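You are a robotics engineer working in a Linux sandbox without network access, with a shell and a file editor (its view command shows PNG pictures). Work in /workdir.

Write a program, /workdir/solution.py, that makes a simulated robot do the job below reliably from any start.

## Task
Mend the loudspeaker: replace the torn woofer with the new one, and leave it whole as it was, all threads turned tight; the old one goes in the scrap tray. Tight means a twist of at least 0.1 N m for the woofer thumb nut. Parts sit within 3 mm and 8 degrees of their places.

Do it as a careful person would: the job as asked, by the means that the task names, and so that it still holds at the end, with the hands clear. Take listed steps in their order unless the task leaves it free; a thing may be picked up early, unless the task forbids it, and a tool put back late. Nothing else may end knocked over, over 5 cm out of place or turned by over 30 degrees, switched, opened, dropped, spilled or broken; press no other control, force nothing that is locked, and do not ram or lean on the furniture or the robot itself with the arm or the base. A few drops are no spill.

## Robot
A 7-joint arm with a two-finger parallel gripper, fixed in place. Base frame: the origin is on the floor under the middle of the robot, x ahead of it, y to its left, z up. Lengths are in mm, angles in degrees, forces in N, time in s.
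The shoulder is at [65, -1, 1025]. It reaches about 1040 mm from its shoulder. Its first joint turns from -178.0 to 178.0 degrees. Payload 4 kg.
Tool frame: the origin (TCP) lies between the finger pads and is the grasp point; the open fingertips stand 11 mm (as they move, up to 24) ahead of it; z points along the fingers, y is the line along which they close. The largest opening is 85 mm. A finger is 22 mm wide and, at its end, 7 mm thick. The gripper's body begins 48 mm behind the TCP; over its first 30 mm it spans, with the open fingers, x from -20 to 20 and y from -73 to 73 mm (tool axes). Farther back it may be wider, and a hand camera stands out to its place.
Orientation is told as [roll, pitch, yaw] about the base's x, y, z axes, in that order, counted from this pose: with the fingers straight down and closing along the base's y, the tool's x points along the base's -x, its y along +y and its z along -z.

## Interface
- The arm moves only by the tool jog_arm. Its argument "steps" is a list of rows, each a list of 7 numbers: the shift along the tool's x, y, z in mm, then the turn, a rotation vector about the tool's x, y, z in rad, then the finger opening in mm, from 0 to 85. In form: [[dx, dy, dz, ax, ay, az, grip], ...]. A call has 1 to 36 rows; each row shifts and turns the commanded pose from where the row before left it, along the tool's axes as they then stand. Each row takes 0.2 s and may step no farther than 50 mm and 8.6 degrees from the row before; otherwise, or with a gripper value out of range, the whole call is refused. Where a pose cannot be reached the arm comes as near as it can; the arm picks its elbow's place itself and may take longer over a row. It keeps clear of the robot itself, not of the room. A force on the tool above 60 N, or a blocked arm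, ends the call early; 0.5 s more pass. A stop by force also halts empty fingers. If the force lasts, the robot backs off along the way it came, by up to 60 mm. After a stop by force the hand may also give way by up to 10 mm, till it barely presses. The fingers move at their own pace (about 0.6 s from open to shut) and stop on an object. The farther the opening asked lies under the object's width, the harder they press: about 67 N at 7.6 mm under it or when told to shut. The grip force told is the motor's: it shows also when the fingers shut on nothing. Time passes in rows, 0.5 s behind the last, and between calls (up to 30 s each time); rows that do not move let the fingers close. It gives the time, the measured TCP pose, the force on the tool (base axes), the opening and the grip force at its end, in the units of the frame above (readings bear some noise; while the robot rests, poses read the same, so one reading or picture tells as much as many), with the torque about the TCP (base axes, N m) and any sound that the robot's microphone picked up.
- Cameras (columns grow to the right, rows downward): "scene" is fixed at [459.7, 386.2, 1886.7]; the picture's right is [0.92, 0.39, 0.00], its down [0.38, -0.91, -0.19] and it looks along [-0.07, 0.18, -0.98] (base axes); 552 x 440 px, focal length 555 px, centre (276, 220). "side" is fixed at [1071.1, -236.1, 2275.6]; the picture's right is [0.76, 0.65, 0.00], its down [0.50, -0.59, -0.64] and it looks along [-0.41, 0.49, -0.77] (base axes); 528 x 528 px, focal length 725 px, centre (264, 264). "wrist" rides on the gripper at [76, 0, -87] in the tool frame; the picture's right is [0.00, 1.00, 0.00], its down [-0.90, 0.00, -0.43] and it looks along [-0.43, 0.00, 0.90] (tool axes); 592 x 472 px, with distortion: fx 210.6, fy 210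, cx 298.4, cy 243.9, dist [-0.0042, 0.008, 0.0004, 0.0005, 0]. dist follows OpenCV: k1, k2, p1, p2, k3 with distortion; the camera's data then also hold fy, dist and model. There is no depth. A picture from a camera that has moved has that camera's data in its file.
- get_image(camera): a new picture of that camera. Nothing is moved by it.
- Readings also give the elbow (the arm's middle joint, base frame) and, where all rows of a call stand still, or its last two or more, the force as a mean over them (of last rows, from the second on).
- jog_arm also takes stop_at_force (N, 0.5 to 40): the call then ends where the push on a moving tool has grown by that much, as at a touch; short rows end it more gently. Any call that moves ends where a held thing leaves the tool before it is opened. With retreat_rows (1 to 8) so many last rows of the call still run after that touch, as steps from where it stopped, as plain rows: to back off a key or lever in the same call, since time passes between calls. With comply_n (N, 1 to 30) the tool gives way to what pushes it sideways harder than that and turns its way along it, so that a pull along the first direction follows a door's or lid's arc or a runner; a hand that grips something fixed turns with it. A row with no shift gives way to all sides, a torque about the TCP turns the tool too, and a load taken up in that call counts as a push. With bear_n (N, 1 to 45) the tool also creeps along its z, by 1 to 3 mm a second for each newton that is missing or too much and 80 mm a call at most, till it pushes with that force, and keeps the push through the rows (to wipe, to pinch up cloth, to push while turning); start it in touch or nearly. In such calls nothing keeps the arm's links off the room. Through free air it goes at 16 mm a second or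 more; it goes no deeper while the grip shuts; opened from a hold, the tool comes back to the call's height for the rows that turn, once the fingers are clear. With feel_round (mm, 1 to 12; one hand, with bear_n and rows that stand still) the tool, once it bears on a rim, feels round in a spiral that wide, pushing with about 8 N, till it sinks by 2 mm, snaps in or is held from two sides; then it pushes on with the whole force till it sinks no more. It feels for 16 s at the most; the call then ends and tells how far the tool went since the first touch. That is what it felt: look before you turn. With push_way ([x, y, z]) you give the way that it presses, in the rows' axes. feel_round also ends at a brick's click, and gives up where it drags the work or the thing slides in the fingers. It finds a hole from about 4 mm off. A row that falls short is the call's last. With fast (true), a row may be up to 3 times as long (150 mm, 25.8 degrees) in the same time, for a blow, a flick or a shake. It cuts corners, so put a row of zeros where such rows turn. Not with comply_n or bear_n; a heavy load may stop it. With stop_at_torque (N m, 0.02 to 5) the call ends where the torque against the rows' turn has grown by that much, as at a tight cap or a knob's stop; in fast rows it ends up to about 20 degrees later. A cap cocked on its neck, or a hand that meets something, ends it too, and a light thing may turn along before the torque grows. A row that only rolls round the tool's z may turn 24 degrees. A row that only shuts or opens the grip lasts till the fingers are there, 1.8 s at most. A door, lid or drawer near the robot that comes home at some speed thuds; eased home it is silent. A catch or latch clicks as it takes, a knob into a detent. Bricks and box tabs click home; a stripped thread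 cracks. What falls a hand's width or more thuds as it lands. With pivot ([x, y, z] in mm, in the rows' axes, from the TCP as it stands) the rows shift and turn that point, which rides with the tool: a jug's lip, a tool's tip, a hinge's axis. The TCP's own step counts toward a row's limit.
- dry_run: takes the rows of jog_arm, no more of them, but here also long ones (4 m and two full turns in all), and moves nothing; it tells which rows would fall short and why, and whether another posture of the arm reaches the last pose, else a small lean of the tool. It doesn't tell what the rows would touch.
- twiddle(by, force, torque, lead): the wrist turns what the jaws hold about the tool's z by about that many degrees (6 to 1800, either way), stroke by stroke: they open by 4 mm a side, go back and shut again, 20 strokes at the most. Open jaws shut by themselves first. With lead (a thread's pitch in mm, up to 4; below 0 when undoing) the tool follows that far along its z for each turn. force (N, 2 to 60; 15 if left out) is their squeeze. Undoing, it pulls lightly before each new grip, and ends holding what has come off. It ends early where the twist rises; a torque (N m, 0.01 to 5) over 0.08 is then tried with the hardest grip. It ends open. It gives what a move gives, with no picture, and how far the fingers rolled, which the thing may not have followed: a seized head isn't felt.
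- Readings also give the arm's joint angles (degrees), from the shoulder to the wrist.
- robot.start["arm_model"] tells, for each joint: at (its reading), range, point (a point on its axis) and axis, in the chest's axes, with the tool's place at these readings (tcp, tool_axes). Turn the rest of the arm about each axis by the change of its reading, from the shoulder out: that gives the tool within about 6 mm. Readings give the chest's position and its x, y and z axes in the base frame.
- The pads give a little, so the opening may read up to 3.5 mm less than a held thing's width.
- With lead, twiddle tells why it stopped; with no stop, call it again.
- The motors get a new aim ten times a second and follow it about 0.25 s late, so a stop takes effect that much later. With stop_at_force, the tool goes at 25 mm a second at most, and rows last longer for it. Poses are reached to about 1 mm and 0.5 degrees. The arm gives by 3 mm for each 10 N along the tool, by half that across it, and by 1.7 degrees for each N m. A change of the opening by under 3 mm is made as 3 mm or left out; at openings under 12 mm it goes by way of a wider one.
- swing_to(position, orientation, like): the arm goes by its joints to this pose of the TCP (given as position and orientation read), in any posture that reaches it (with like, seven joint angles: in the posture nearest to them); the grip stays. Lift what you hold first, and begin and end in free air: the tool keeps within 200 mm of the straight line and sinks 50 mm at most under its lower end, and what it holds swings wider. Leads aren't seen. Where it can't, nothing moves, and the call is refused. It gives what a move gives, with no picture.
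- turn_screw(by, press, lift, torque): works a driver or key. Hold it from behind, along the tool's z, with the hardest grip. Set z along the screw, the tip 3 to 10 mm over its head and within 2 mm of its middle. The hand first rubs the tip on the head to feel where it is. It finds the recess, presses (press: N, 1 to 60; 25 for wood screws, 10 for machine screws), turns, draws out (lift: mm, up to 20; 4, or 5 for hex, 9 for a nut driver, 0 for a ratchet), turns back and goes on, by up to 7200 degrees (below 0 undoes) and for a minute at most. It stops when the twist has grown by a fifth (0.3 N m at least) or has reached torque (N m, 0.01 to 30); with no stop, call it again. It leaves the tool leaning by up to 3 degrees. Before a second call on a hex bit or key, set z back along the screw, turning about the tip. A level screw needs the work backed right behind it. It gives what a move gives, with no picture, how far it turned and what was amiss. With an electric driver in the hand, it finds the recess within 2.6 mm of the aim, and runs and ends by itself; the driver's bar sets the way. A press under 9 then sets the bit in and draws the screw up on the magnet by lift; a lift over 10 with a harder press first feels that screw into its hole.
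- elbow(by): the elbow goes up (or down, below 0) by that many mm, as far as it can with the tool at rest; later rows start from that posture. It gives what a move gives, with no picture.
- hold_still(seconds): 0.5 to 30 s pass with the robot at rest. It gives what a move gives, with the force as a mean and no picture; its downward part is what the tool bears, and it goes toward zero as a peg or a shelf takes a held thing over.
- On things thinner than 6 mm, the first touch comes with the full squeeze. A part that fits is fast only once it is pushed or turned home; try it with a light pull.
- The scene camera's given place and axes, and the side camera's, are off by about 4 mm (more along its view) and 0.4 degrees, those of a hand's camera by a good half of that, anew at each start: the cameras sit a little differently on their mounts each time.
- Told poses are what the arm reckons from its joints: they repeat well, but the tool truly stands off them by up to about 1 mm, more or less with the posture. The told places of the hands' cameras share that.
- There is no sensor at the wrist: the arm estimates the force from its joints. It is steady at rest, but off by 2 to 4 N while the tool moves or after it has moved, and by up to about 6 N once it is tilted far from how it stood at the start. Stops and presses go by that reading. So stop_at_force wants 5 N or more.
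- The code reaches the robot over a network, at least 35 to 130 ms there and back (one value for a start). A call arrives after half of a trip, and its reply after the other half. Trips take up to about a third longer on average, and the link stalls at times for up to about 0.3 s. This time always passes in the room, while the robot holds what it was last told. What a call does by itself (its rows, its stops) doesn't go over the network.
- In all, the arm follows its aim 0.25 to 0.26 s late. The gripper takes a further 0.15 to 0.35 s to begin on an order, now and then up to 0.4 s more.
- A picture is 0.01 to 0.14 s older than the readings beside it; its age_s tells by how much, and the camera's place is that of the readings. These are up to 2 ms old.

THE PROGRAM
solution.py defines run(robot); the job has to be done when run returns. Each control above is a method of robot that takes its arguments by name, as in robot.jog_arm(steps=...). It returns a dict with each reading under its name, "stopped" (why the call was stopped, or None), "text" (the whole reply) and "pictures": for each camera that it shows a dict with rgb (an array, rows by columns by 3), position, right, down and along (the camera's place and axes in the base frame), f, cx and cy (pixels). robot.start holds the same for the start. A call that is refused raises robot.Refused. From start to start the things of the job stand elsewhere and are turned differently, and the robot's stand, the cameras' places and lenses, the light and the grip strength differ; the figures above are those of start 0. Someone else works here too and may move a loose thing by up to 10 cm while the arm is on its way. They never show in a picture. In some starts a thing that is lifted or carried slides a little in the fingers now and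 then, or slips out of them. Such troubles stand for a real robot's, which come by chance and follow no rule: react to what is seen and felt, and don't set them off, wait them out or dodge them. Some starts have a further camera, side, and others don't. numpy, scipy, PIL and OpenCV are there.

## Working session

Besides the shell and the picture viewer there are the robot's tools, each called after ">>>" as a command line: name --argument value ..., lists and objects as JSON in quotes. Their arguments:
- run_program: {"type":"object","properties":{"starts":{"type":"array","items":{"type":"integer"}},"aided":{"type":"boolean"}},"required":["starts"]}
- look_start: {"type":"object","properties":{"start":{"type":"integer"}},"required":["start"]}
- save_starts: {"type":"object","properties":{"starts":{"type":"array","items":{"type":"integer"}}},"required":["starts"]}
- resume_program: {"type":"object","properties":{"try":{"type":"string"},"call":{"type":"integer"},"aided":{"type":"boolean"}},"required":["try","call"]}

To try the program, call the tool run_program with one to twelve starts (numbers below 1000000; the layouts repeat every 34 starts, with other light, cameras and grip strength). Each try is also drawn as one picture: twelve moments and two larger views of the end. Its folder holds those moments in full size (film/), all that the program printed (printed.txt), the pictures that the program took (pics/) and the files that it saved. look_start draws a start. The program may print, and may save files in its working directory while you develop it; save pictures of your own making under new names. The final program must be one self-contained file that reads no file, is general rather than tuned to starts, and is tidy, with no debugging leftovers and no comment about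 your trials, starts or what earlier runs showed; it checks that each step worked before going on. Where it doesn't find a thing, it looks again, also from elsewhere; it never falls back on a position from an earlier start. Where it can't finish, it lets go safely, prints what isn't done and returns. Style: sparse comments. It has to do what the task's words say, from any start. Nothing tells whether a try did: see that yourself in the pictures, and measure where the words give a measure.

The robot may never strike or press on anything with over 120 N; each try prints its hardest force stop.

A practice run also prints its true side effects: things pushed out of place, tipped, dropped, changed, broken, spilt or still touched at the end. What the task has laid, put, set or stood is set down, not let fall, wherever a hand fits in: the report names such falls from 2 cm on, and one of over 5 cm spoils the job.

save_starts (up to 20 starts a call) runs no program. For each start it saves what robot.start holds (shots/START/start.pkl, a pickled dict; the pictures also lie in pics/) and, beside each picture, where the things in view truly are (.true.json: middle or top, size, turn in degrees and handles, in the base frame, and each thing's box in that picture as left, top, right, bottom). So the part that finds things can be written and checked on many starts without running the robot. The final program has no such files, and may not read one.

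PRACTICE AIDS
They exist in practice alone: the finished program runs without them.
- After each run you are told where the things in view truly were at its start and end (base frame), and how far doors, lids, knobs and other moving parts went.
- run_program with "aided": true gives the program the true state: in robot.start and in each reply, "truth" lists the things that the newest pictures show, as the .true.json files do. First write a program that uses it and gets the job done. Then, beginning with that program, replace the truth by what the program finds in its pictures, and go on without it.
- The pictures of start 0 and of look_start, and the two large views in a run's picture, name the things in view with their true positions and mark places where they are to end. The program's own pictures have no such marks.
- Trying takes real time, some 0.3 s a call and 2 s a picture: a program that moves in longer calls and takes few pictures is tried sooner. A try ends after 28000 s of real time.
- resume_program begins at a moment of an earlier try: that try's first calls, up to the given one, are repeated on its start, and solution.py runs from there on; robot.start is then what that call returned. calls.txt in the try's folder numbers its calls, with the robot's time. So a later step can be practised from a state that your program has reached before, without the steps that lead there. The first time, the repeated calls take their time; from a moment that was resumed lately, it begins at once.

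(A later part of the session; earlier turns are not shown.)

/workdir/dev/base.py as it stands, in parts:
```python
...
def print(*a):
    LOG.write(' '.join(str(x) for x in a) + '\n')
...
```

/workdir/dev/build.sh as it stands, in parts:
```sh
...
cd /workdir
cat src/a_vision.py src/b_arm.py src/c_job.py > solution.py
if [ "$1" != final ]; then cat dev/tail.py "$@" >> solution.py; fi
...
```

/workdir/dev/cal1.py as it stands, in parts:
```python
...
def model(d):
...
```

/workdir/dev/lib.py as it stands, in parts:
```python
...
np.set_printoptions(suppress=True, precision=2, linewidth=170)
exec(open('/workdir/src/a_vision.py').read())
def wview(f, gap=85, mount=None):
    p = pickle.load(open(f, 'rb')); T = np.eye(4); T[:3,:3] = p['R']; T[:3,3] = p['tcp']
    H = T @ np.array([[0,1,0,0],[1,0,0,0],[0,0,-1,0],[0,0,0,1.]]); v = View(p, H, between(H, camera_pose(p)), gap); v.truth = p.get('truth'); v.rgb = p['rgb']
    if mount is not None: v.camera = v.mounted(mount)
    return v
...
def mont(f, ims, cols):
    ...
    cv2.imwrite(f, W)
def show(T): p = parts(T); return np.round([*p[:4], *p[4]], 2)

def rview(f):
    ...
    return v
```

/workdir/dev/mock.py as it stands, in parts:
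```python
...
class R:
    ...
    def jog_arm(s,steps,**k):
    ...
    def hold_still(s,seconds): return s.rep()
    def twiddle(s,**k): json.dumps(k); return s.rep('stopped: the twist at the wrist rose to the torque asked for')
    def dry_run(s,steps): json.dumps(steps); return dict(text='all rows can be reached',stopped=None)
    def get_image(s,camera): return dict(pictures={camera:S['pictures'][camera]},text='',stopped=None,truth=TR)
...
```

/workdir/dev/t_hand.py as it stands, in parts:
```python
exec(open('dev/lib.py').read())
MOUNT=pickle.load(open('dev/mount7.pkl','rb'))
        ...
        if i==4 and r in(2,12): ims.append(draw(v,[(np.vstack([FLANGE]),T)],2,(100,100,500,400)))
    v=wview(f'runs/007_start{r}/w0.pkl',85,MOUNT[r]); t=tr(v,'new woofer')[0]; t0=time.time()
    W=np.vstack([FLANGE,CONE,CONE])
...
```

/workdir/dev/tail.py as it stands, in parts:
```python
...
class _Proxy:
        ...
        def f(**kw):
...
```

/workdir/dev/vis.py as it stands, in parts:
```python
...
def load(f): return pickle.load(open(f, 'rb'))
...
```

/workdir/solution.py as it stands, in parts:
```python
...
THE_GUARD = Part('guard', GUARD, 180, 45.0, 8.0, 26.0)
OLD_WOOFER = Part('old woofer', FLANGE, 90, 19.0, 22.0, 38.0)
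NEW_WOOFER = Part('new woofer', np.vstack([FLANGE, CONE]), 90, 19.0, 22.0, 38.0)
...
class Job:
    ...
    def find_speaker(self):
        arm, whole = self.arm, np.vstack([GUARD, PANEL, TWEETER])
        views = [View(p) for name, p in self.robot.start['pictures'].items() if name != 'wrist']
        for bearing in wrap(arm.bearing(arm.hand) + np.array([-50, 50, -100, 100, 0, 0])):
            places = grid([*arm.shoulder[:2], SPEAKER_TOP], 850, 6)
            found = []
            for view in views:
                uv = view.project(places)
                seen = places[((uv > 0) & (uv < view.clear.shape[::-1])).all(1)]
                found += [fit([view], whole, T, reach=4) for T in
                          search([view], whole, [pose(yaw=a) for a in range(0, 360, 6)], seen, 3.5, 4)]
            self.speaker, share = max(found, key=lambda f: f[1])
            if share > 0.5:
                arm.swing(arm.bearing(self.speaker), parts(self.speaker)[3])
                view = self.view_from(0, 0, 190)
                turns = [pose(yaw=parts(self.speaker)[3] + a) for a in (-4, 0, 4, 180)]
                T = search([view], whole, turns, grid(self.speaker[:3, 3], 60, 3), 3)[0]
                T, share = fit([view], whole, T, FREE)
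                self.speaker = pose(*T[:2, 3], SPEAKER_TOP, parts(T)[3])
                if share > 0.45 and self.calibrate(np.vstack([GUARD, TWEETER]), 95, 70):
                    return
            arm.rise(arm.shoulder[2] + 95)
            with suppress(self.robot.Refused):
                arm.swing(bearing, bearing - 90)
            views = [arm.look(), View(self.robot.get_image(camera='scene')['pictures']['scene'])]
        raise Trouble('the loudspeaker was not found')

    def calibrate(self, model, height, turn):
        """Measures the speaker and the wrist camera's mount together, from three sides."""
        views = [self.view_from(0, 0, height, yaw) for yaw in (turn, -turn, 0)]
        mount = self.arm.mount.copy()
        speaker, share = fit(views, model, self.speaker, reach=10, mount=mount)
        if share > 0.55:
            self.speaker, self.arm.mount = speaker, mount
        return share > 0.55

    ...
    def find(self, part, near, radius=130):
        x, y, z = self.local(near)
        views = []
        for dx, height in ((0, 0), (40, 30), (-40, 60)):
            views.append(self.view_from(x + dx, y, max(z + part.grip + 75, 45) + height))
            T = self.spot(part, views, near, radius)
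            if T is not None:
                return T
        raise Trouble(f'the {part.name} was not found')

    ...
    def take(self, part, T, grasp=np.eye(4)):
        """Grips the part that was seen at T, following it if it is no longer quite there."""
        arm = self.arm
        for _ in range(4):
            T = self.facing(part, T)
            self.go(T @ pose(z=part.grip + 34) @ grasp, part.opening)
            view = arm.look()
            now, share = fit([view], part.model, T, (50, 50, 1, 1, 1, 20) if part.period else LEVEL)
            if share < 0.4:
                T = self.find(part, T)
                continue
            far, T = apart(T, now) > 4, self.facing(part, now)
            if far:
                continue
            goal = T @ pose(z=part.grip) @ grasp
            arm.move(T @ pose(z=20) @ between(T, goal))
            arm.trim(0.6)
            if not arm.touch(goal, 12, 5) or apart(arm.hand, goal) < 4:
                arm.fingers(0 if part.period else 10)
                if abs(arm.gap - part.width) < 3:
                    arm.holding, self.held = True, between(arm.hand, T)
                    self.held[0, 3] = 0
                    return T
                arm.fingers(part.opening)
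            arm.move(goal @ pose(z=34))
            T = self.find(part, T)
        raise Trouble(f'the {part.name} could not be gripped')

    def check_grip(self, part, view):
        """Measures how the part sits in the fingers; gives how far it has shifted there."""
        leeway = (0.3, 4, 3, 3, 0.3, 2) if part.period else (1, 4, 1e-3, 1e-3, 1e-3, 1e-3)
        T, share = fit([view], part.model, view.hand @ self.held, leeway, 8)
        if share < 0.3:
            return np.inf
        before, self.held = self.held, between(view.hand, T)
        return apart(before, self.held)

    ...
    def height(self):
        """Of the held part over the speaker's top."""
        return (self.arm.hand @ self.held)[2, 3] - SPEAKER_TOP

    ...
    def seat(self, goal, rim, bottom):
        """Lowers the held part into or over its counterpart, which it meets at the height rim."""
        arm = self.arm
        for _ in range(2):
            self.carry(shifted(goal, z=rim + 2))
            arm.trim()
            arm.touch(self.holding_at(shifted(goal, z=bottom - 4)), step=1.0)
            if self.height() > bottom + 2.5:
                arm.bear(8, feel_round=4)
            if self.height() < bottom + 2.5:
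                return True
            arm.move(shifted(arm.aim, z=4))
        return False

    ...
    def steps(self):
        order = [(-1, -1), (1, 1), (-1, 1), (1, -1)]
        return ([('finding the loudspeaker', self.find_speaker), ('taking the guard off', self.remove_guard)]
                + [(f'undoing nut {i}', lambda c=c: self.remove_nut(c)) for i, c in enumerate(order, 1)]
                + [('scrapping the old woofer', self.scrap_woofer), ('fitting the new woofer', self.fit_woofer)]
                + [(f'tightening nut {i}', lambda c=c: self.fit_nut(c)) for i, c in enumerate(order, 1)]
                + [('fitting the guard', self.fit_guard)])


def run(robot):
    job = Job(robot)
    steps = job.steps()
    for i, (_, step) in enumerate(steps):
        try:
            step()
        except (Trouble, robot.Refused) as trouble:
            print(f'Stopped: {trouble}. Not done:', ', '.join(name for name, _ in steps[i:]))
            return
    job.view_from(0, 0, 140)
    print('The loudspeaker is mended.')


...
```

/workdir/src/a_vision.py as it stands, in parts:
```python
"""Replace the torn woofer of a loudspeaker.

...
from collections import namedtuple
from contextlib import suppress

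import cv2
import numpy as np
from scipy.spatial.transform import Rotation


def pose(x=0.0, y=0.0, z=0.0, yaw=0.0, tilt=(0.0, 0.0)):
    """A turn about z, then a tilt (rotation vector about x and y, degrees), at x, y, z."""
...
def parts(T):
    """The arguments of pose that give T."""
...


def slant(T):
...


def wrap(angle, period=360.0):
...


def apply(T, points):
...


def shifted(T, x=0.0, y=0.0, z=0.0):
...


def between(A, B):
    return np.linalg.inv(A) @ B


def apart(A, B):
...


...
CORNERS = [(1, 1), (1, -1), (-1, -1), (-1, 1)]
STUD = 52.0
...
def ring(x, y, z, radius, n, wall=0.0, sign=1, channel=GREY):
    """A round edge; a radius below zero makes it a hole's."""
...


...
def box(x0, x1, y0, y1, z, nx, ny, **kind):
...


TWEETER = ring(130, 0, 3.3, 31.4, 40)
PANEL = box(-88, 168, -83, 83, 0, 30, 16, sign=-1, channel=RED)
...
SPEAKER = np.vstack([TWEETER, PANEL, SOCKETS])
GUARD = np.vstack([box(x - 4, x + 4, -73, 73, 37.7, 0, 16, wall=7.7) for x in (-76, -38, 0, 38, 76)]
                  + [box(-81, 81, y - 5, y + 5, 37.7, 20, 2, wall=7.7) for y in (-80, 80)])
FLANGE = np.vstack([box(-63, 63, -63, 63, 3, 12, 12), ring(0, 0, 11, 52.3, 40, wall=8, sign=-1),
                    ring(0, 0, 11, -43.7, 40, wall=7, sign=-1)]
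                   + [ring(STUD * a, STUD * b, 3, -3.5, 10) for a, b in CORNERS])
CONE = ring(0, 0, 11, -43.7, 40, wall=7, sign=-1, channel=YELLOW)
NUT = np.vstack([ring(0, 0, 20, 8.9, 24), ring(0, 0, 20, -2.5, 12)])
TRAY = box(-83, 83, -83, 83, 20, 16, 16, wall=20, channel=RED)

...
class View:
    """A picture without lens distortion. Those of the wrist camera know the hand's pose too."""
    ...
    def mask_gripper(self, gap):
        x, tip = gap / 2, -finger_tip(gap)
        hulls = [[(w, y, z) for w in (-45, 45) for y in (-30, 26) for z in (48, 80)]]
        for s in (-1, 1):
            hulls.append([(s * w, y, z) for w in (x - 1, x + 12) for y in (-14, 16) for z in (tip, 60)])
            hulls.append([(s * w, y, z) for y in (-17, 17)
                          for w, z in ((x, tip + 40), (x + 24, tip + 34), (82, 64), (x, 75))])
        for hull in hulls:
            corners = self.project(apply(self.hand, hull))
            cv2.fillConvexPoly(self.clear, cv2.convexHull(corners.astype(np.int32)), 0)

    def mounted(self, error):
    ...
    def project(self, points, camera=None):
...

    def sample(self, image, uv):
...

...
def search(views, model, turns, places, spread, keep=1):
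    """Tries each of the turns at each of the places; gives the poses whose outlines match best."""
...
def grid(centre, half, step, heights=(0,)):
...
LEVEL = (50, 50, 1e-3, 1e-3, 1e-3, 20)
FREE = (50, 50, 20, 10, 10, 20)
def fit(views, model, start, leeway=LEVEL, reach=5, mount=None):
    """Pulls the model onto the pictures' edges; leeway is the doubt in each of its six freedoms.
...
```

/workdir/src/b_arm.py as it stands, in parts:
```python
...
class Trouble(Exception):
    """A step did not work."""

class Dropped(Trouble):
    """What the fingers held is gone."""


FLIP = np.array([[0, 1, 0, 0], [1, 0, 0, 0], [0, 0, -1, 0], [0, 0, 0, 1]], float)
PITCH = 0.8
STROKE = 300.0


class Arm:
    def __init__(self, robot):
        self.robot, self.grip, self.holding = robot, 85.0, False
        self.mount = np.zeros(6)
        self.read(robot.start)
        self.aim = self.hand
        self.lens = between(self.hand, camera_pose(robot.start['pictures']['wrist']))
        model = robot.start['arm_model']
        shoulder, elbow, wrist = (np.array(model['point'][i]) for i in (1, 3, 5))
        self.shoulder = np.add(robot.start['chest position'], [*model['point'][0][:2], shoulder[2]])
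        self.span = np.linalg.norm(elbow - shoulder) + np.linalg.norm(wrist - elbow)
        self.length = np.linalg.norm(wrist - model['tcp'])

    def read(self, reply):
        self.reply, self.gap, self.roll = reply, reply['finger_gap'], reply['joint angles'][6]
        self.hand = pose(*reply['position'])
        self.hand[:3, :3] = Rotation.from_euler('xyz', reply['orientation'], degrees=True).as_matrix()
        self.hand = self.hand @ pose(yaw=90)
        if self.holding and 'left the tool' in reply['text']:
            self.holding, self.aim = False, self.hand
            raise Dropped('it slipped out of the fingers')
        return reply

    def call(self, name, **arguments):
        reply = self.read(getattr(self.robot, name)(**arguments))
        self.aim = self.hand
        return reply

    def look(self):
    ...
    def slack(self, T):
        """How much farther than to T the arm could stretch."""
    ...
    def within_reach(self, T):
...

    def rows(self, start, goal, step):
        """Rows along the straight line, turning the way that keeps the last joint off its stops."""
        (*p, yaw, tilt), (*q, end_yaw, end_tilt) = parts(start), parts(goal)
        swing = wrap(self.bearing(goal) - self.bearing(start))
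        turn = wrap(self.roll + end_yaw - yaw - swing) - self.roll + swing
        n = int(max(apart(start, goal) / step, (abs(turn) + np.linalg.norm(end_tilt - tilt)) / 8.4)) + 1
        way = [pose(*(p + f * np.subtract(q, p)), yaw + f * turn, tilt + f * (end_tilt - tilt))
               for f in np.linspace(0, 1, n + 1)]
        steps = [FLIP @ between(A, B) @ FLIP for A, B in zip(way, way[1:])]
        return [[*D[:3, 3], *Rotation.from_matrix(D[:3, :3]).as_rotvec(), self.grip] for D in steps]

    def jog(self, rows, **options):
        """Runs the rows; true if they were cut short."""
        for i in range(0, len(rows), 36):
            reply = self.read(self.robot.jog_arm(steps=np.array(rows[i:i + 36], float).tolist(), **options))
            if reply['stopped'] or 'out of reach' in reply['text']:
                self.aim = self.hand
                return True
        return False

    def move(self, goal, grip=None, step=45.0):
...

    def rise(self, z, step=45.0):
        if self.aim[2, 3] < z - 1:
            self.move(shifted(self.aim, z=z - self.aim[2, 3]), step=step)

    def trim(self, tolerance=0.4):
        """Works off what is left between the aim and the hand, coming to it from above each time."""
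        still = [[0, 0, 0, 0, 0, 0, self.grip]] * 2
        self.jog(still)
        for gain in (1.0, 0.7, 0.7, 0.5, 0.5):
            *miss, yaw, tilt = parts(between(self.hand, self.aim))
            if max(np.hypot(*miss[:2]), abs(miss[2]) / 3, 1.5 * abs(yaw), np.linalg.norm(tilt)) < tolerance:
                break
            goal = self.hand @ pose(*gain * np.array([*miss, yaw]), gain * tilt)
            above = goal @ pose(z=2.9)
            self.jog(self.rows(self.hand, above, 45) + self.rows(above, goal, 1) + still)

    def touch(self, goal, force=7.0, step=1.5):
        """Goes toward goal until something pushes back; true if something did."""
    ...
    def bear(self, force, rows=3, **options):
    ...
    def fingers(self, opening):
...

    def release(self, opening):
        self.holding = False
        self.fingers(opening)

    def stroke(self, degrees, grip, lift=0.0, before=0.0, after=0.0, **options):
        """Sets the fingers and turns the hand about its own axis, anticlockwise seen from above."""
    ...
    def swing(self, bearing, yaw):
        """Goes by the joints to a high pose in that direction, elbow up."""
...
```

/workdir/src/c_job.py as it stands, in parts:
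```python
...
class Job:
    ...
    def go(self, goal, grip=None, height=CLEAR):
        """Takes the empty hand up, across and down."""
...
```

View /tmp/a.png

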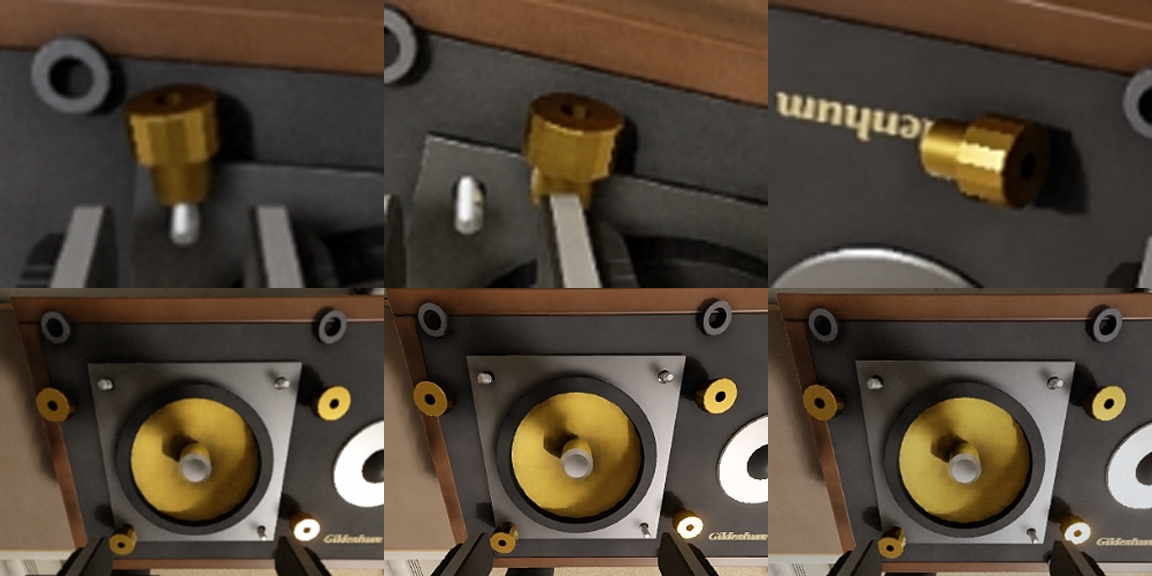

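```bash
cd /workdir
python3 - <<'E'
exec(open('dev/lib.py').read())
import re
ims=[]
def brass(v):
    L,Y,R=cv2.split(v.image); return (Y-R/2)/(L+0.1)
for s in (5,8,11):
    v=wview(f'runs/008_start{s}/t0.pkl',26)
    ims.append(np.clip(brass(v)*400,0,255).astype(np.uint8)[:330,100:500,None].repeat(3,2))
for s in (22,24,25):
    L=open(f'runs/014_start{s}/log.txt').read(); i=L.index('> fit_nut [1 1' if s>22 else '> scrap'); n=re.findall(r'#(\d+) PIC',L[i:])
    v=rview(f'runs/014_start{s}/v{n[0 if s>22 else 1]}.pkl'); ims.append(np.clip(brass(v)*400,0,255).astype(np.uint8)[:330,100:500,None].repeat(3,2))
mont('/tmp/a.png',ims,3)
E
```

```text
(no output)
```

View /tmp/a.png

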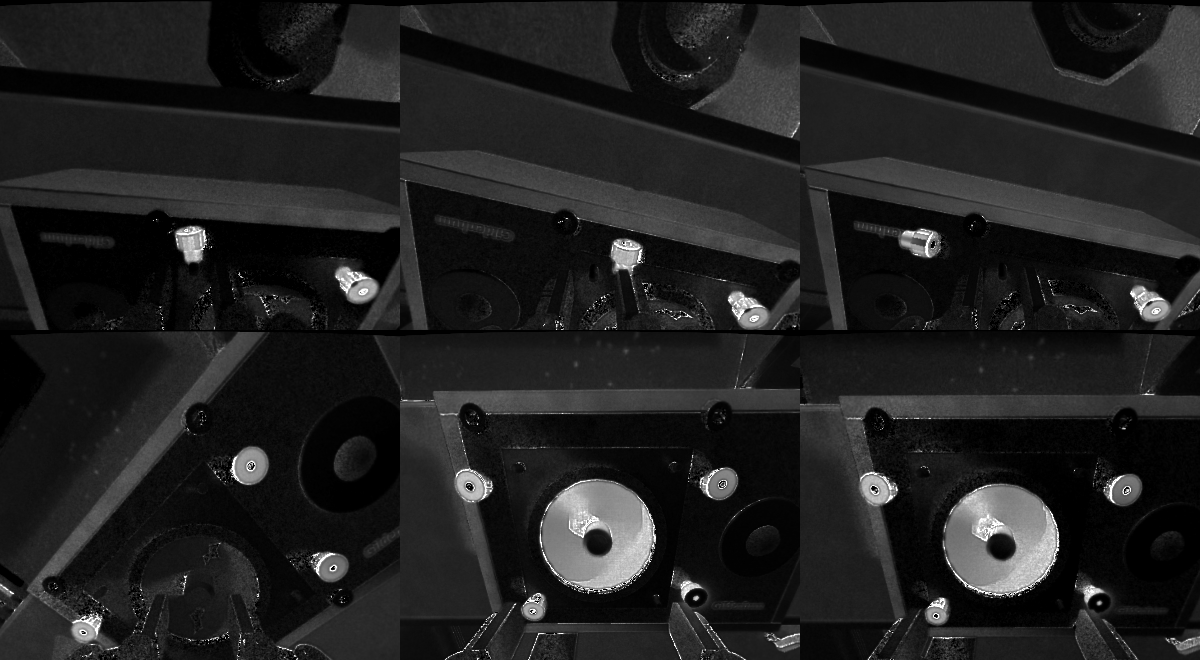

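```bash
cd /workdir && python3 - <<'E'
p='src/a_vision.py'; s=open(p).read()
s=s.replace("from scipy.spatial.transform import Rotation\n","from scipy.optimize import minimize\nfrom scipy.spatial.transform import Rotation\n")
s=s.replace("""TRAY = box(""","""NUT_BODY = [np.vstack([ring(0, 0, z + dz, r, 12)[:, :3] for dz in (0, 10)]) for z, r in ((0, 5.8), (10, 8.5))]
TRAY = box(""")
s=s.replace("""            corners = self.project(apply(self.hand, hull))
            cv2.fillConvexPoly(self.clear, cv2.convexHull(corners.astype(np.int32)), 0)
""","""            self.hide(apply(self.hand, hull))

    def fill(self, image, points, value):
        cv2.fillConvexPoly(image, cv2.convexHull((16 * self.project(points)).astype(np.int32)), value, shift=4)

    def hide(self, points):
        self.fill(self.clear, points, 0)

    def brass(self):
        \"\"\"From 1 where the colour is that of brass to -1 where it is not; glare tells little.\"\"\"
        grey, yellow, red = cv2.split(self.image)
        hue = cv2.GaussianBlur((yellow - red / 2) / (grey + 0.1), (0, 0), 0.7)
        return np.where(grey > 0.88, 0.2, np.clip((hue - 0.25) / 0.07, -1, 1)).astype(np.float32) * self.clear
""")
s+='''

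def fit_loose_nut(views, places):
    """The pose of a nut lying any way up near one of the places, and how well brass fills it."""
    maps = [view.brass() for view in views]
    blobs = sum(view.sample(cv2.GaussianBlur(np.pad(m, 1, constant_values=-1), (0, 0), 3), view.project(places)[:, None] + 1)
                for view, m in zip(views, maps))
    middle = places[np.argmax(blobs)]

    def place(x):
        return pose(*middle + x[:3], tilt=6 * x[3:]) @ pose(z=-11)

    def cover(x):
        T, brass, area = place(x), 0, 1
        for view, m in zip(views, maps):
            mask = np.zeros(m.shape, np.uint8)
            for body in NUT_BODY:
                view.fill(mask, apply(T, body), 1)
            n = cv2.countNonZero(mask)
            brass, area = brass + n * cv2.mean(m, mask)[0], area + n
        return brass, area

    def refine(x, step, calls):
        simplex = np.vstack([x, x + step * np.eye(5)])
        return minimize(lambda x: -cover(x)[0], x, method='Nelder-Mead',
                        options={'initial_simplex': simplex, 'maxfev': calls})

    tilts = [(0, 0), (30, 0)] + [(14 * np.cos(a), 14 * np.sin(a)) for a in np.arange(8) * np.pi / 4]
    x = min((refine(np.array([0, 0, 0, *tilt]), 4, 150) for tilt in tilts), key=lambda r: r.fun).x
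    x = refine(x, 1.5, 200).x
    return place(x), np.divide(*cover(x))
'''
open(p,'w').write(s)
E
cat > dev/t_nut.py <<'E'
exec(open('dev/lib.py').read())
import re
def axis_of(T): return np.round(apply(T,[0,0,10]),1), round(slant(T)), round(np.degrees(np.arctan2(T[1,2],T[0,2])))
ims=[]
for s in (5,8,11):
    v=wview(f'runs/008_start{s}/t0.pkl',26)
    n=[t for t in v.truth if 'nut' in t['name'] and t['tilt']>20][0]
    t=time.time(); T,q=fit_loose_nut([v],grid(n['centre'],30,2)); print(axis_of(T),q,n['centre'],n['tilt'],time.time()-t)
    im=v.rgb[...,::-1].copy(); im=cv2.resize(im,None,fx=4,fy=4,interpolation=cv2.INTER_CUBIC)
    for b in NUT_BODY: cv2.polylines(im,[cv2.convexHull(((v.project(apply(T,b))+.5)*4).astype(np.int32))],True,(0,255,0))
    c=(v.project(apply(T,[0,0,10]))*4).astype(int); ims.append(im[c[1]-130:c[1]+130,c[0]-130:c[0]+130])
mont('/tmp/a.png',ims,3)
E
python3 dev/t_nut.py
```

```text
(array([459.3, 129. , 867.8]), 120, -117) 0.8930802151000783 [457.0, 131.0, 868.0] 90 0.24611139297485352
(array([445.8, 212.8, 868. ]), 15, -169) 0.5743415295776314 [445.0, 216.0, 868.0] 91 0.2454836368560791
(array([603.7, 207.6, 866. ]), 146, 75) 0.6650773206701555 [605.0, 204.0, 867.0] 74 0.24645400047302246
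```

View /tmp/a.png

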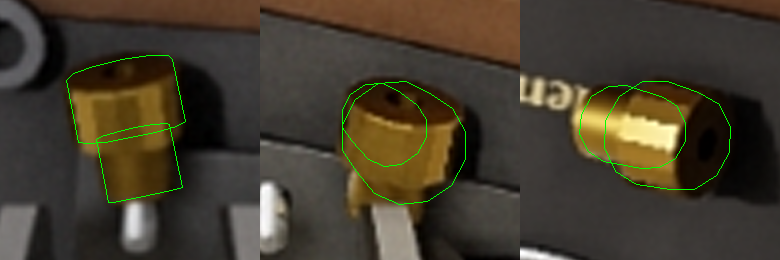

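```bash
cd /workdir && cp -r src src_v1 && python3 - <<'E'
p='src/b_arm.py'; s=open(p).read()
def rep(a,b):
    global s
    assert a in s, a
    s=s.replace(a,b)
rep("""class Dropped(Trouble):
    \"\"\"What the fingers held is gone.\"\"\"


""","")
rep("PITCH = 0.8\nSTROKE = 300.0\n","")
rep("""        self.robot, self.grip, self.holding = robot, 85.0, False
""","""        self.robot, self.grip = robot, 85.0
        self.holding, self.snapped, self.lost_at = None, False, None
""")
rep("""        if self.holding and 'left the tool' in reply['text']:
            self.holding, self.aim = False, self.hand
            raise Dropped('it slipped out of the fingers')
""","""        self.snapped |= any('heard' in line and 'snap' in line for line in reply['text'].splitlines())
        if self.holding and ('left the tool' in reply['text'] or self.gap < self.holding - 3):
            self.holding, self.aim, self.lost_at = None, self.hand, self.hand
            raise Trouble('it slipped out of the fingers')
""")
rep("""    def rows(self, start, goal, step):""","""    def rows(self, start, goal, step, angle=8.4):""")
rep("np.linalg.norm(end_tilt - tilt)) / 8.4)) + 1","np.linalg.norm(end_tilt - tilt)) / angle)) + 1")
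rep("""    def jog(self, rows""","""    def reaches(self, goal):
        steps = np.array(self.rows(self.aim, goal, 100, 20), float).tolist()
        return self.slack(goal) > 8 and 'fall short' not in self.robot.dry_run(steps=steps)['text']

    def jog(self, rows""")
rep("""    def rise(self, z, step=45.0):
        if self.aim[2, 3] < z - 1:
            self.move(shifted(self.aim, z=z - self.aim[2, 3]), step=step)
""","""    def rise(self, z):
        if self.aim[2, 3] < z - 1:
            self.move(self.within_reach(at_height(self.aim, z)))
""")
rep("1.5 * abs(yaw), np.linalg.norm(tilt)) < tolerance","abs(yaw), np.linalg.norm(tilt) / 2) < tolerance")
rep("""    def release(self, opening):
        self.holding = False
        self.fingers(opening)

""","")
open(p,'w').write(s)

p='src/a_vision.py'; s=open(p).read()
rep("""def between(A, B):""","""def at_height(T, z):
    return shifted(T, z=z - T[2, 3])


def between(A, B):""")
open(p,'w').write(s)
E
cat > src/c_job.py <<'E'


# ---------------------------------------------------------------- the job

# period: the turn after which it looks the same; grip: the TCP's height in its frame;
# lift: its height over the speaker when carried; leaning: the most at which it can be taken as it lies
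Part = namedtuple('Part', 'name model period grip width opening lift leaning', defaults=[0] * 5)
THE_GUARD = Part('guard', GUARD, 180, 45, 8, 26, 28, 65)
OLD_WOOFER = Part('old woofer', FLANGE, 90, 19, 22, 38, 75, 25)
NEW_WOOFER = Part('new woofer', np.vstack([FLANGE, CONE]), 90, 19, 22, 38, 75, 25)
THE_NUT = Part('nut', NUT, 0, 32, 17.2, 26, 20, 22)
THE_TRAY = Part('tray', TRAY, 90)
THE_SPEAKER = Part('loudspeaker', SPEAKER, 360)

SPEAKER_TOP = 859.0
BOARD, TRAY_FLOOR, MAGNET = -100.0, -96.0, 50.0
FLANGE_TOP, SOCKET_TOP, THREAD_START, STUD_TOP = 3.0, 5.0, 9.0, 16.0
CLEAR = 95.0
PITCH, STROKE, TIGHT = 0.8, 300.0, 0.25
LEAD = PITCH * STROKE / 360


class Job:
    def __init__(self, robot):
        self.robot, self.arm = robot, Arm(robot)
        self.speaker = self.guard = self.new_woofer = None
        self.nuts = {c: pose(STUD * c[0], STUD * c[1], FLANGE_TOP) for c in CORNERS}
        # the part being moved: where it was last seen, where it can be put back, how it sits in the hand
        self.part = self.seen = self.home = self.held = None

    def at(self, x=0.0, y=0.0, z=0.0, yaw=0.0):
        return self.speaker @ pose(x, y, z, yaw)

    def local(self, T):
        return between(self.speaker, T)[:3, 3]

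    def nearest_stud(self, T):
        return self.at(*np.copysign(STUD, self.local(T)[:2]))

    def on_stud(self, T):
        return self.part is THE_NUT and apart(at_height(T, SPEAKER_TOP), self.nearest_stud(T)) < 7

    def go(self, goal, grip=None):
        """Takes the hand up, across and down."""
        arm = self.arm
        if apart(arm.aim, goal) > 12 or slant(between(arm.aim, goal)) > 8:
            top = max(SPEAKER_TOP + CLEAR, goal[2, 3])
            arm.rise(top)
            arm.move(arm.within_reach(at_height(goal, top)), grip)
        arm.move(goal, grip)

    def view_from(self, x, y, z, yaw=0.0, back=25):
        arm = self.arm
        if arm.holding:
            z, back = max(z, CLEAR), 70
        self.go(arm.within_reach(self.at(x, y, z, yaw) @ pose(y=-back)), None if arm.holding else 85)
        view = arm.look()
        if arm.holding:
            view.hide(apply(view.hand @ self.held, self.part.model[:, :3]))
        return view

    # ------------------------------------------------------------ finding things

    def find_speaker(self):
        arm, whole = self.arm, np.vstack([GUARD, PANEL, TWEETER])
        views = [View(p) for name, p in self.robot.start['pictures'].items() if name != 'wrist']
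        for bearing in wrap(arm.bearing(arm.hand) + np.array([-50, 50, -100, 100, 0, 0])):
            places = grid([*arm.shoulder[:2], SPEAKER_TOP], 850, 6)
            found = []
            for view in views:
                uv = view.project(places)
                seen = places[((uv > 0) & (uv < view.clear.shape[::-1])).all(1)]
                found += [fit([view], whole, T, reach=4) for T in
                          search([view], whole, [pose(yaw=a) for a in range(0, 360, 6)], seen, 3.5, 4)]
            self.speaker, share = max(found, key=lambda f: f[1])
            with suppress(Trouble):
                if share > 0.5:
                    arm.swing(arm.bearing(self.speaker), parts(self.speaker)[3])
                    view = self.view_from(0, 0, 190)
                    turns = [pose(yaw=parts(self.speaker)[3] + a) for a in (-4, 0, 4, 180)]
                    T = search([view], whole, turns, grid(self.speaker[:3, 3], 110, 3), 3)[0]
                    T, share = fit([view], whole, T, FREE)
                    self.speaker = pose(*T[:2, 3], SPEAKER_TOP, parts(T)[3])
                    if share > 0.45 and self.calibrate(np.vstack([GUARD, TWEETER]), 95, 70):
                        return
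            with suppress(Trouble):
                arm.rise(arm.shoulder[2] + 95)
                arm.swing(bearing, bearing - 90)
            views = [arm.look(), View(self.robot.get_image(camera='scene')['pictures']['scene'])]
        raise Trouble('the loudspeaker was not found')

    def calibrate(self, model, height, turn):
        """Measures the speaker and the wrist camera's mount together, from three sides."""
        views = [self.view_from(0, 0, height, yaw) for yaw in (turn, -turn, 0)]
        mount = self.arm.mount.copy()
        speaker, share = fit(views, model, self.speaker, reach=10, mount=mount)
        if share > 0.55:
            self.speaker, self.arm.mount = speaker, mount
        return share > 0.55

    def track_speaker(self):
        for _ in range(2):
            speaker, share = fit([self.view_from(0, 0, 75)], SPEAKER, self.speaker, reach=6)
            if share > 0.45:
                self.speaker = speaker
                return
            self.speaker = self.find(THE_SPEAKER, self.speaker)

    def spot(self, part, views, near, radius):
        """The best match for a part that stands about level, at the height of near."""
        turns = [pose(yaw=a) for a in range(0, part.period, 4)]
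        leeway = (50, 50, 5, 2, 2, 20) if part is THE_GUARD else LEVEL
        starts = [near] + search(views, part.model, turns, grid(near[:3, 3], radius, 4), 3, 5)
        found = [fit(views, part.model, T, leeway, 8) for T in starts]
        return max(found, key=lambda f: f[1] + 0.03 * (apart(f[0], near) < 8))

    def spot_fallen(self, part, views, near, radius):
        tilts = [(t * np.cos(a), t * np.sin(a)) for t in range(0, 75, 12)
                 for a in np.linspace(0, 2 * np.pi, max(t // 3, 1), endpoint=False)]
        yaw = parts(near)[3]
        turns = [pose(yaw=yaw + a, tilt=t) @ pose(z=-part.model[0, 2]) for a in range(-45, 45, 9) for t in tilts]
        places = grid([*near[:2, 3], SPEAKER_TOP], radius, 9, range(-72, 72, 12))
        found = [fit(views, part.model, T, FREE, 12) for T in search(views, part.model, turns, places, 6, 25)]
        return max(found, key=lambda f: f[1])

    def spot_nut(self, part, views, near, radius):
        for view in views:
            for T in self.nuts.values():
                view.hide(apply(self.speaker @ T, np.vstack(NUT_BODY) * [1.2, 1.2, 1.05]))
            view.hide(apply(self.new_woofer, ring(0, 0, 9, 49, 24)[:, :3]))
        places = grid([*self.local(near)[:2], 0], radius, 2.5, (10, 15, 20, BOARD + 9))
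        over_cabinet = (np.abs(places[:, :2] - [40, 0]) < [140, 95]).all(1)
        return fit_loose_nut(views, apply(self.speaker, places[over_cabinet == (places[:, 2] > 0)]))

    def find(self, part, near, radius=130, fallen=False):
        """Looks for the part from two or three sides, and again from higher up if it does not show."""
        spot = self.spot_nut if part is THE_NUT else self.spot_fallen if fallen else self.spot
        height, sides = 110 if fallen else max(self.local(near)[2] + 110, 45), (0, 80, -80)[:2 + fallen]
        if part is THE_NUT:
            height, sides = 60, (110, -110, 0)
        for higher in (0, 50, 100):
            views = [self.view_from(*self.local(near)[:2], height + higher, yaw) for yaw in sides]
            T, share = spot(part, views, near, radius + higher)
            if share > 0.45:
                return T
        raise Trouble(f'the {part.name} was not found')

    def facing(self, T):
        """Of the poses in which the part looks the same, the one that suits the fingers best."""
        yaw = parts(between(self.speaker, T))[3]
        if self.part is not THE_NUT:
            return T @ pose(yaw=wrap(yaw, self.part.period) - yaw)
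        x, y, _ = self.local(T) - self.local(self.nearest_stud(T))
        return self.at(*self.local(T), 0 if self.on_stud(T) else wrap(np.degrees(np.arctan2(-x, y)), 180))

    def locate(self, grasp):
        """Brings the hand over the part, wherever it has got to."""
        arm, part = self.arm, self.part
        lost = arm.lost_at is not None
        for misses in range(8):
            if lost:
                fallen, arm.lost_at = arm.lost_at is not None or misses > 1, None
                try:
                    self.seen = self.find(part, self.seen, fallen=fallen)
                except Trouble:
                    self.seen = self.find(part, self.seen, fallen=not fallen)
            if slant(self.seen) > part.leaning:
                with suppress(Trouble):
                    self.stand_up()
                self.put_back()
                lost = True
                continue
            T = self.facing(self.seen)
            self.go(arm.within_reach(T @ grasp @ pose(z=part.grip + 34)), part.opening)
            now, share = fit([arm.look()], part.model, T, (50, 50, 1, 1, 1, 20) if part.period else LEVEL)
            if share > 0.4:
                self.seen = self.facing(now)
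            if apart(T, now) < 4 if share > 0.4 else lost and part is THE_NUT:
                return
            lost = share <= 0.4
        raise Trouble(f'the {part.name} cannot be got at')

    # ------------------------------------------------------------ handling things

    def close_on(self, goal):
        arm, part = self.arm, self.part
        arm.move(goal @ pose(z=20))
        arm.trim(0.6)
        if not arm.touch(goal, 12, 4) or apart(arm.hand, goal) < 4:
            arm.fingers(10 if part is THE_NUT else 0)
            if abs(arm.gap - part.width) < 3:
                arm.holding, self.held = arm.gap, between(arm.hand, self.seen)
                return
            arm.fingers(part.opening)
        arm.move(goal @ pose(z=34))
        arm.lost_at = arm.hand
        raise Trouble(f'the {part.name} could not be gripped')

    def take(self, grasp):
        arm = self.arm
        if self.on_stud(self.seen):
            return self.undo()
        self.close_on(self.facing(self.seen) @ pose(z=self.part.grip) @ grasp)
        self.held[0, 3] = 0
        start = arm.aim
        if arm.touch(shifted(start, z=18), 40, 2.5):
            arm.move(start)
            self.release()
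            raise Trouble(f'the {self.part.name} is stuck')

    def stand_up(self):
        """Takes a part that lies on its side or head and sets it down upright, or else handier."""
        arm, part, T = self.arm, self.part, self.seen
        middle, reach = (15, 22) if part is THE_NUT else (3, 16)
        tilt, outward = slant(T), arm.bearing(self.home) - 90
        heading = np.degrees(np.arctan2(-T[0, 2], T[1, 2])) if tilt < 160 else outward - 100
        centre = pose(*apply(T, [0, 0, middle]), heading)
        self.seen = centre @ pose(tilt=(-tilt, 0)) @ pose(z=-middle)
        for lean, flip in ((32, 0), (22, 0), (12, 0), (0, 0), (0, 180)):
            goal = centre @ pose(tilt=(-lean, 0)) @ pose(z=reach + (32 - lean) * -0.1, yaw=flip)
            if arm.reaches(goal @ pose(z=34)):
                break
        self.go(goal @ pose(z=34 if part is THE_NUT else 60), part.opening)
        self.close_on(goal)
        if tilt - lean < 65 and not flip or part is not THE_NUT:
            place = pose(*self.home[:3, 3], outward)
        else:
            place = pose(*self.at(130, -55, 9)[:3, 3], outward - 100) @ pose(tilt=(-90, 0)) @ pose(z=-middle)
        top = SPEAKER_TOP + part.lift + 30
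        self.carry(at_height(arm.aim @ self.held, top), at_height(place, top))
        self.set_down(place)

    def check_grip(self):
        """Measures how the part sits in the fingers; gives how far it has shifted there."""
        view = self.arm.look()
        leeway = (1, 4, 1e-3, 1e-3, 1e-3, 1e-3) if self.part is THE_NUT else (0.5, 4, 3, 3, 0.5, 2)
        starts = [view.hand @ self.held @ pose(y=y) for y in (0, -6, 6)]
        T, share = max((fit([view], self.part.model, T, leeway, 8) for T in starts), key=lambda f: f[1])
        if share < 0.35:
            raise Trouble(f'the {self.part.name} sits askew in the fingers')
        before, self.held = self.held, between(view.hand, T)
        return apart(before, self.held)

    def holding_at(self, T):
        return T @ np.linalg.inv(self.held)

    def carry(self, *way, step=30.0):
        for T in way:
            self.arm.move(self.arm.within_reach(self.holding_at(T)), step=step)

    def haul(self, place):
        """Lifts the held part clear of the speaker and takes it over the place."""
        T, top = self.arm.aim @ self.held, SPEAKER_TOP + self.part.lift
        if self.part is THE_NUT:
            place = pose(*place[:3, 3], parts(T)[3])
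            top += 14 * (apart(T, at_height(place, T[2, 3])) > 45)
        step = 10 if self.part is THE_NUT else 30
        self.carry(at_height(T, top + slant(T) * (slant(T) > 8)), at_height(place, top), step=step)
        return place

    def height(self):
        """Of the held part over the speaker's top."""
        return self.local(self.arm.hand @ self.held)[2]

    def release(self):
        arm = self.arm
        self.seen, arm.holding = arm.hand @ self.held, None
        arm.fingers(self.part.opening)
        arm.move(arm.within_reach(arm.aim @ pose(z=34)))

    def set_down(self, place, doubt=9.0):
        """Lets go of the part where it touches down; not if it meets something well above the place."""
        arm = self.arm
        goal = arm.within_reach(self.holding_at(place))
        if arm.touch(shifted(goal, z=doubt), 12, 5) and self.height() > self.local(place)[2] + doubt + 2:
            return False
        arm.touch(shifted(goal, z=-doubt - 4))
        self.release()
        return True

    def put_back(self):
        """Frees the hand of a part that it still holds."""
        if self.arm.holding:
            with suppress(Trouble):
                self.set_down(self.haul(self.home))
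        if self.arm.holding:
            with suppress(Trouble):
                self.arm.touch(shifted(self.arm.aim, z=-200), 10, 5)
                self.release()
        if self.arm.lost_at is not None and self.held is not None:
            self.seen = self.arm.lost_at @ self.held

    def seat(self, place, rim, bottom):
        """Lowers the held part into or over its counterpart, which it meets at the height rim."""
        arm, place = self.arm, self.haul(place)
        for _ in range(3):
            if self.check_grip() > 1.5 and self.part is THE_NUT:
                break
            if self.part.lift > rim + 30:
                arm.touch(self.holding_at(shifted(place, z=rim + 12)), 15, 5)
                self.check_grip()
            self.carry(shifted(place, z=rim + 2), step=10)
            arm.trim()
            arm.touch(self.holding_at(shifted(place, z=bottom - 4)), step=1.0)
            if self.height() > bottom + 2.5:
                arm.bear(8, feel_round=4)
            if self.height() < bottom + 2.5:
                return
            arm.move(shifted(arm.aim, z=rim + 5 - self.height()), step=5)
        raise Trouble(f'the {self.part.name} does not go into place')

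    def bring(self, part, T, home, deliver, tolerance, grasp=np.eye(4)):
        """Takes the part from T, delivers it and looks whether it is there; starts over if it is not."""
        self.part, self.seen, self.home = part, T, home
        place, cause = None, 'it does not stay in place'
        for _ in range(7):
            self.locate(grasp)
            if place is not None and apart(self.seen, place) < tolerance:
                return self.seen
            place = self.held = None
            try:
                self.take(grasp)
                place = deliver()
            except Trouble as trouble:
                cause = trouble
            self.put_back()
        raise Trouble(f'gave up on the {part.name}: {cause}')

    # ------------------------------------------------------------ threads

    def around_nut(self, z, roll):
        """Puts the open fingers around the nut on its stud, with the last joint at roll."""
        arm = self.arm
        arm.fingers(25)
        arm.move(pose(*self.nearest_stud(arm.hand)[:2, 3], SPEAKER_TOP + z, parts(arm.hand)[3] + roll - arm.roll))
        arm.trim(0.5)

    def undo(self):
        """Turns the nut in strokes, each ended by a light pull, until it comes along."""
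        arm, z, pull = self.arm, 36.5, 3.5
        self.around_nut(z + 20, -STROKE / 2)
        self.around_nut(z, -STROKE / 2)
        for stroke in range(18):
            start, lift = self.local(arm.hand)[2], LEAD * (stroke < 8)
            arm.stroke(STROKE, 13 if stroke % 10 else 9, lift, after=pull)
            if abs(arm.gap - THE_NUT.width) > 3:
                break
            if self.local(arm.hand)[2] - start > lift + 0.55 * pull:
                arm.aim = at_height(arm.aim, arm.hand[2, 3])
                arm.holding, self.held = arm.gap, pose(z=THREAD_START - start - lift)
                return
            arm.stroke(-STROKE, 25, z - start, before=-pull)
            z += lift
        arm.fingers(25)
        arm.lost_at = arm.hand
        raise Trouble('it does not come off')

    def tighten(self):
        """Runs the seated nut down with a light grip, then turns it until it twice takes the full twist."""
        arm, z = self.arm, THREAD_START + THE_NUT.grip
        arm.holding = None
        stopped = arm.stroke(-STROKE / 2 - arm.roll, 15, -1, stop_at_torque=0.4)
        self.around_nut(z, STROKE / 2)
        for _ in range(8):
            start = self.local(arm.hand)[2]
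            if stopped or arm.stroke(-STROKE, 15, -LEAD, stop_at_torque=0.4):
                break
            z = max(z - LEAD, 37)
            arm.stroke(STROKE, 25, z - start + LEAD)
        held = 0
        for _ in range(8):
            if not held:
                self.around_nut(38, 0)
            reply = arm.call('twiddle', by=90 if held else 720, lead=PITCH, torque=TIGHT)
            arm.grip = 26
            held = held + 1 if 'rose to the torque' in reply['text'] else 0
            if held == 2:
                return
        raise Trouble('it does not get tight')

    # ------------------------------------------------------------ the steps

    def remove_guard(self):
        self.new_woofer = self.find(NEW_WOOFER, self.at(-220, 0, BOARD + MAGNET), 170)
        x, y, _ = self.local(self.new_woofer)
        x = min(-390, x - 81 - np.sqrt(max(115 ** 2 - max(y - 30, 0) ** 2, 0)))

        def deliver():
            for place in (self.at(max(x - dx, -580), -55, BOARD - 4.5) for dx in (0, 60, 120)):
                self.haul(self.at(-195) if self.local(self.arm.hand)[0] > -195 else place)
                self.carry(at_height(place, SPEAKER_TOP - 25))
                if self.set_down(place):
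                    return place
            raise Trouble('there is no room for it')

        self.guard = self.bring(THE_GUARD, self.speaker, self.at(x, -55, BOARD - 4.5), deliver, 60)
        if not self.calibrate(SPEAKER, 75, 120):
            self.track_speaker()

    def move_nut(self, corner, deliver, tolerance):
        self.track_speaker()
        T = self.speaker @ self.nuts.pop(corner)
        T = self.bring(THE_NUT, T, self.at(79 * corner[0], 42 * corner[1]), deliver, tolerance)
        self.nuts[corner] = between(self.speaker, T)

    def remove_nut(self, corner):
        def deliver():
            if self.set_down(self.haul(self.home), 5):
                return self.home

        self.move_nut(corner, deliver, 6)

    def scrap_woofer(self):
        arm = self.arm
        tray = self.find(THE_TRAY, self.at(290, 0, TRAY_FLOOR))
        toward_tray = wrap(arm.bearing(tray) - 90 - parts(self.speaker)[3])
        for lean in range(0, 29, 4):
            grasp = pose(yaw=toward_tray) @ pose(tilt=(lean, 0))
            if arm.slack(self.at(*self.local(tray)[:2], CLEAR) @ grasp) > 25:
                break

        def inside():
            return self.at(*self.local(tray)[:2], TRAY_FLOOR + MAGNET)

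        def deliver():
            nonlocal tray
            for _ in range(3):
                done = self.set_down(self.haul(inside()))
                if not done:
                    self.haul(arm.aim @ self.held)
                tray = self.find(THE_TRAY, tray)
                if done:
                    return inside()

        self.bring(OLD_WOOFER, self.speaker, inside(), deliver, 50, grasp)

    def fit_woofer(self):
        def deliver():
            self.seat(self.speaker, STUD_TOP, 0)
            self.release()
            return self.speaker

        self.track_speaker()
        self.new_woofer = self.find(NEW_WOOFER, self.new_woofer)
        self.new_woofer = self.bring(NEW_WOOFER, self.new_woofer, self.new_woofer, deliver, 3)

    def fit_nut(self, corner):
        def deliver():
            stud = self.at(STUD * corner[0], STUD * corner[1])
            self.seat(stud, STUD_TOP, THREAD_START)
            self.seen = shifted(stud, z=FLANGE_TOP)
            self.tighten()
            return self.seen

        self.move_nut(corner, deliver, 3)

    def fit_guard(self):
        arm = self.arm

        def deliver():
            arm.snapped = False
            self.seat(self.speaker, SOCKET_TOP, 0)
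            for force in (20, 33, 45):
                if not arm.snapped:
                    arm.bear(force, 8)
            if not arm.snapped:
                arm.move(shifted(arm.aim, z=-3), step=0.5)
            arm.bear(2, 5)
            if arm.snapped:
                self.release()
                return self.speaker

        self.track_speaker()
        self.guard = self.find(THE_GUARD, self.guard)
        self.bring(THE_GUARD, self.guard, self.guard, deliver, 3)

    def steps(self):
        order = [(-1, -1), (1, 1), (-1, 1), (1, -1)]
        return ([('finding the loudspeaker', self.find_speaker), ('taking the guard off', self.remove_guard)]
                + [(f'undoing nut {i}', partial(self.remove_nut, c)) for i, c in enumerate(order, 1)]
                + [('scrapping the old woofer', self.scrap_woofer), ('fitting the new woofer', self.fit_woofer)]
                + [(f'tightening nut {i}', partial(self.fit_nut, c)) for i, c in enumerate(order, 1)]
                + [('fitting the guard', self.fit_guard)])


def run(robot):
    job = Job(robot)
    steps = job.steps()
    for i, (_, step) in enumerate(steps):
        try:
            step()
        except Trouble as trouble:
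            job.put_back()
            print(f'Stopped, {trouble}. Not done:', ', '.join(name for name, _ in steps[i:]))
            break
    else:
        print('The loudspeaker is mended.')
    with suppress(Trouble):
        job.arm.rise(SPEAKER_TOP + 150)
E
python3 - <<'E'
p='/workdir/src/a_vision.py'; s=open(p).read()
s=s.replace("from contextlib import suppress\n","from contextlib import suppress\nfrom functools import partial\n")
open(p,'w').write(s)
p='/workdir/src/b_arm.py'; s=open(p).read()
def rep(a,b):
    global s
    assert a in s, a
    s=s.replace(a,b)
rep("""    def call(self, name, **arguments):
        reply = self.read(getattr(self.robot, name)(**arguments))
""","""    def order(self, name, **arguments):
        try:
            return self.read(getattr(self.robot, name)(**arguments))
        except self.robot.Refused as refusal:
            self.aim = self.hand
            raise Trouble(f'the robot refused: {refusal}') from refusal

    def call(self, name, **arguments):
        reply = self.order(name, **arguments)
""")
rep("reply = self.read(self.robot.jog_arm(steps=np.array(rows[i:i + 36], float).tolist(), **options))","reply = self.order('jog_arm', steps=np.array(rows[i:i + 36], float).tolist(), **options)")
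open(p,'w').write(s)
E
grep -n "dry_run\|REFUSED\|would fall\|in reach" runs/008_start1/log.txt | cut -c1-250 | head -3; python3 -c "
import pickle;S=pickle.load(open('/workdir/shots/0/start.pkl','rb'));print([k for k in S]);print([j for j in S['arm_model']['range']])"
```

```text
['stopped', 'text', 'time_s', 'position', 'orientation', 'force', 'ft_torque', 'finger_gap', 'finger_force', 'joint angles', 'elbow', 'chest position', 'chest axes', 'pictures', 'arm_model']
[[-175.0, 175.0], [-126.0, 126.0], [-175.0, 175.0], [2.0, 145.0], [-175.0, 175.0], [-117.0, 117.0], [-175.0, 175.0]]
```

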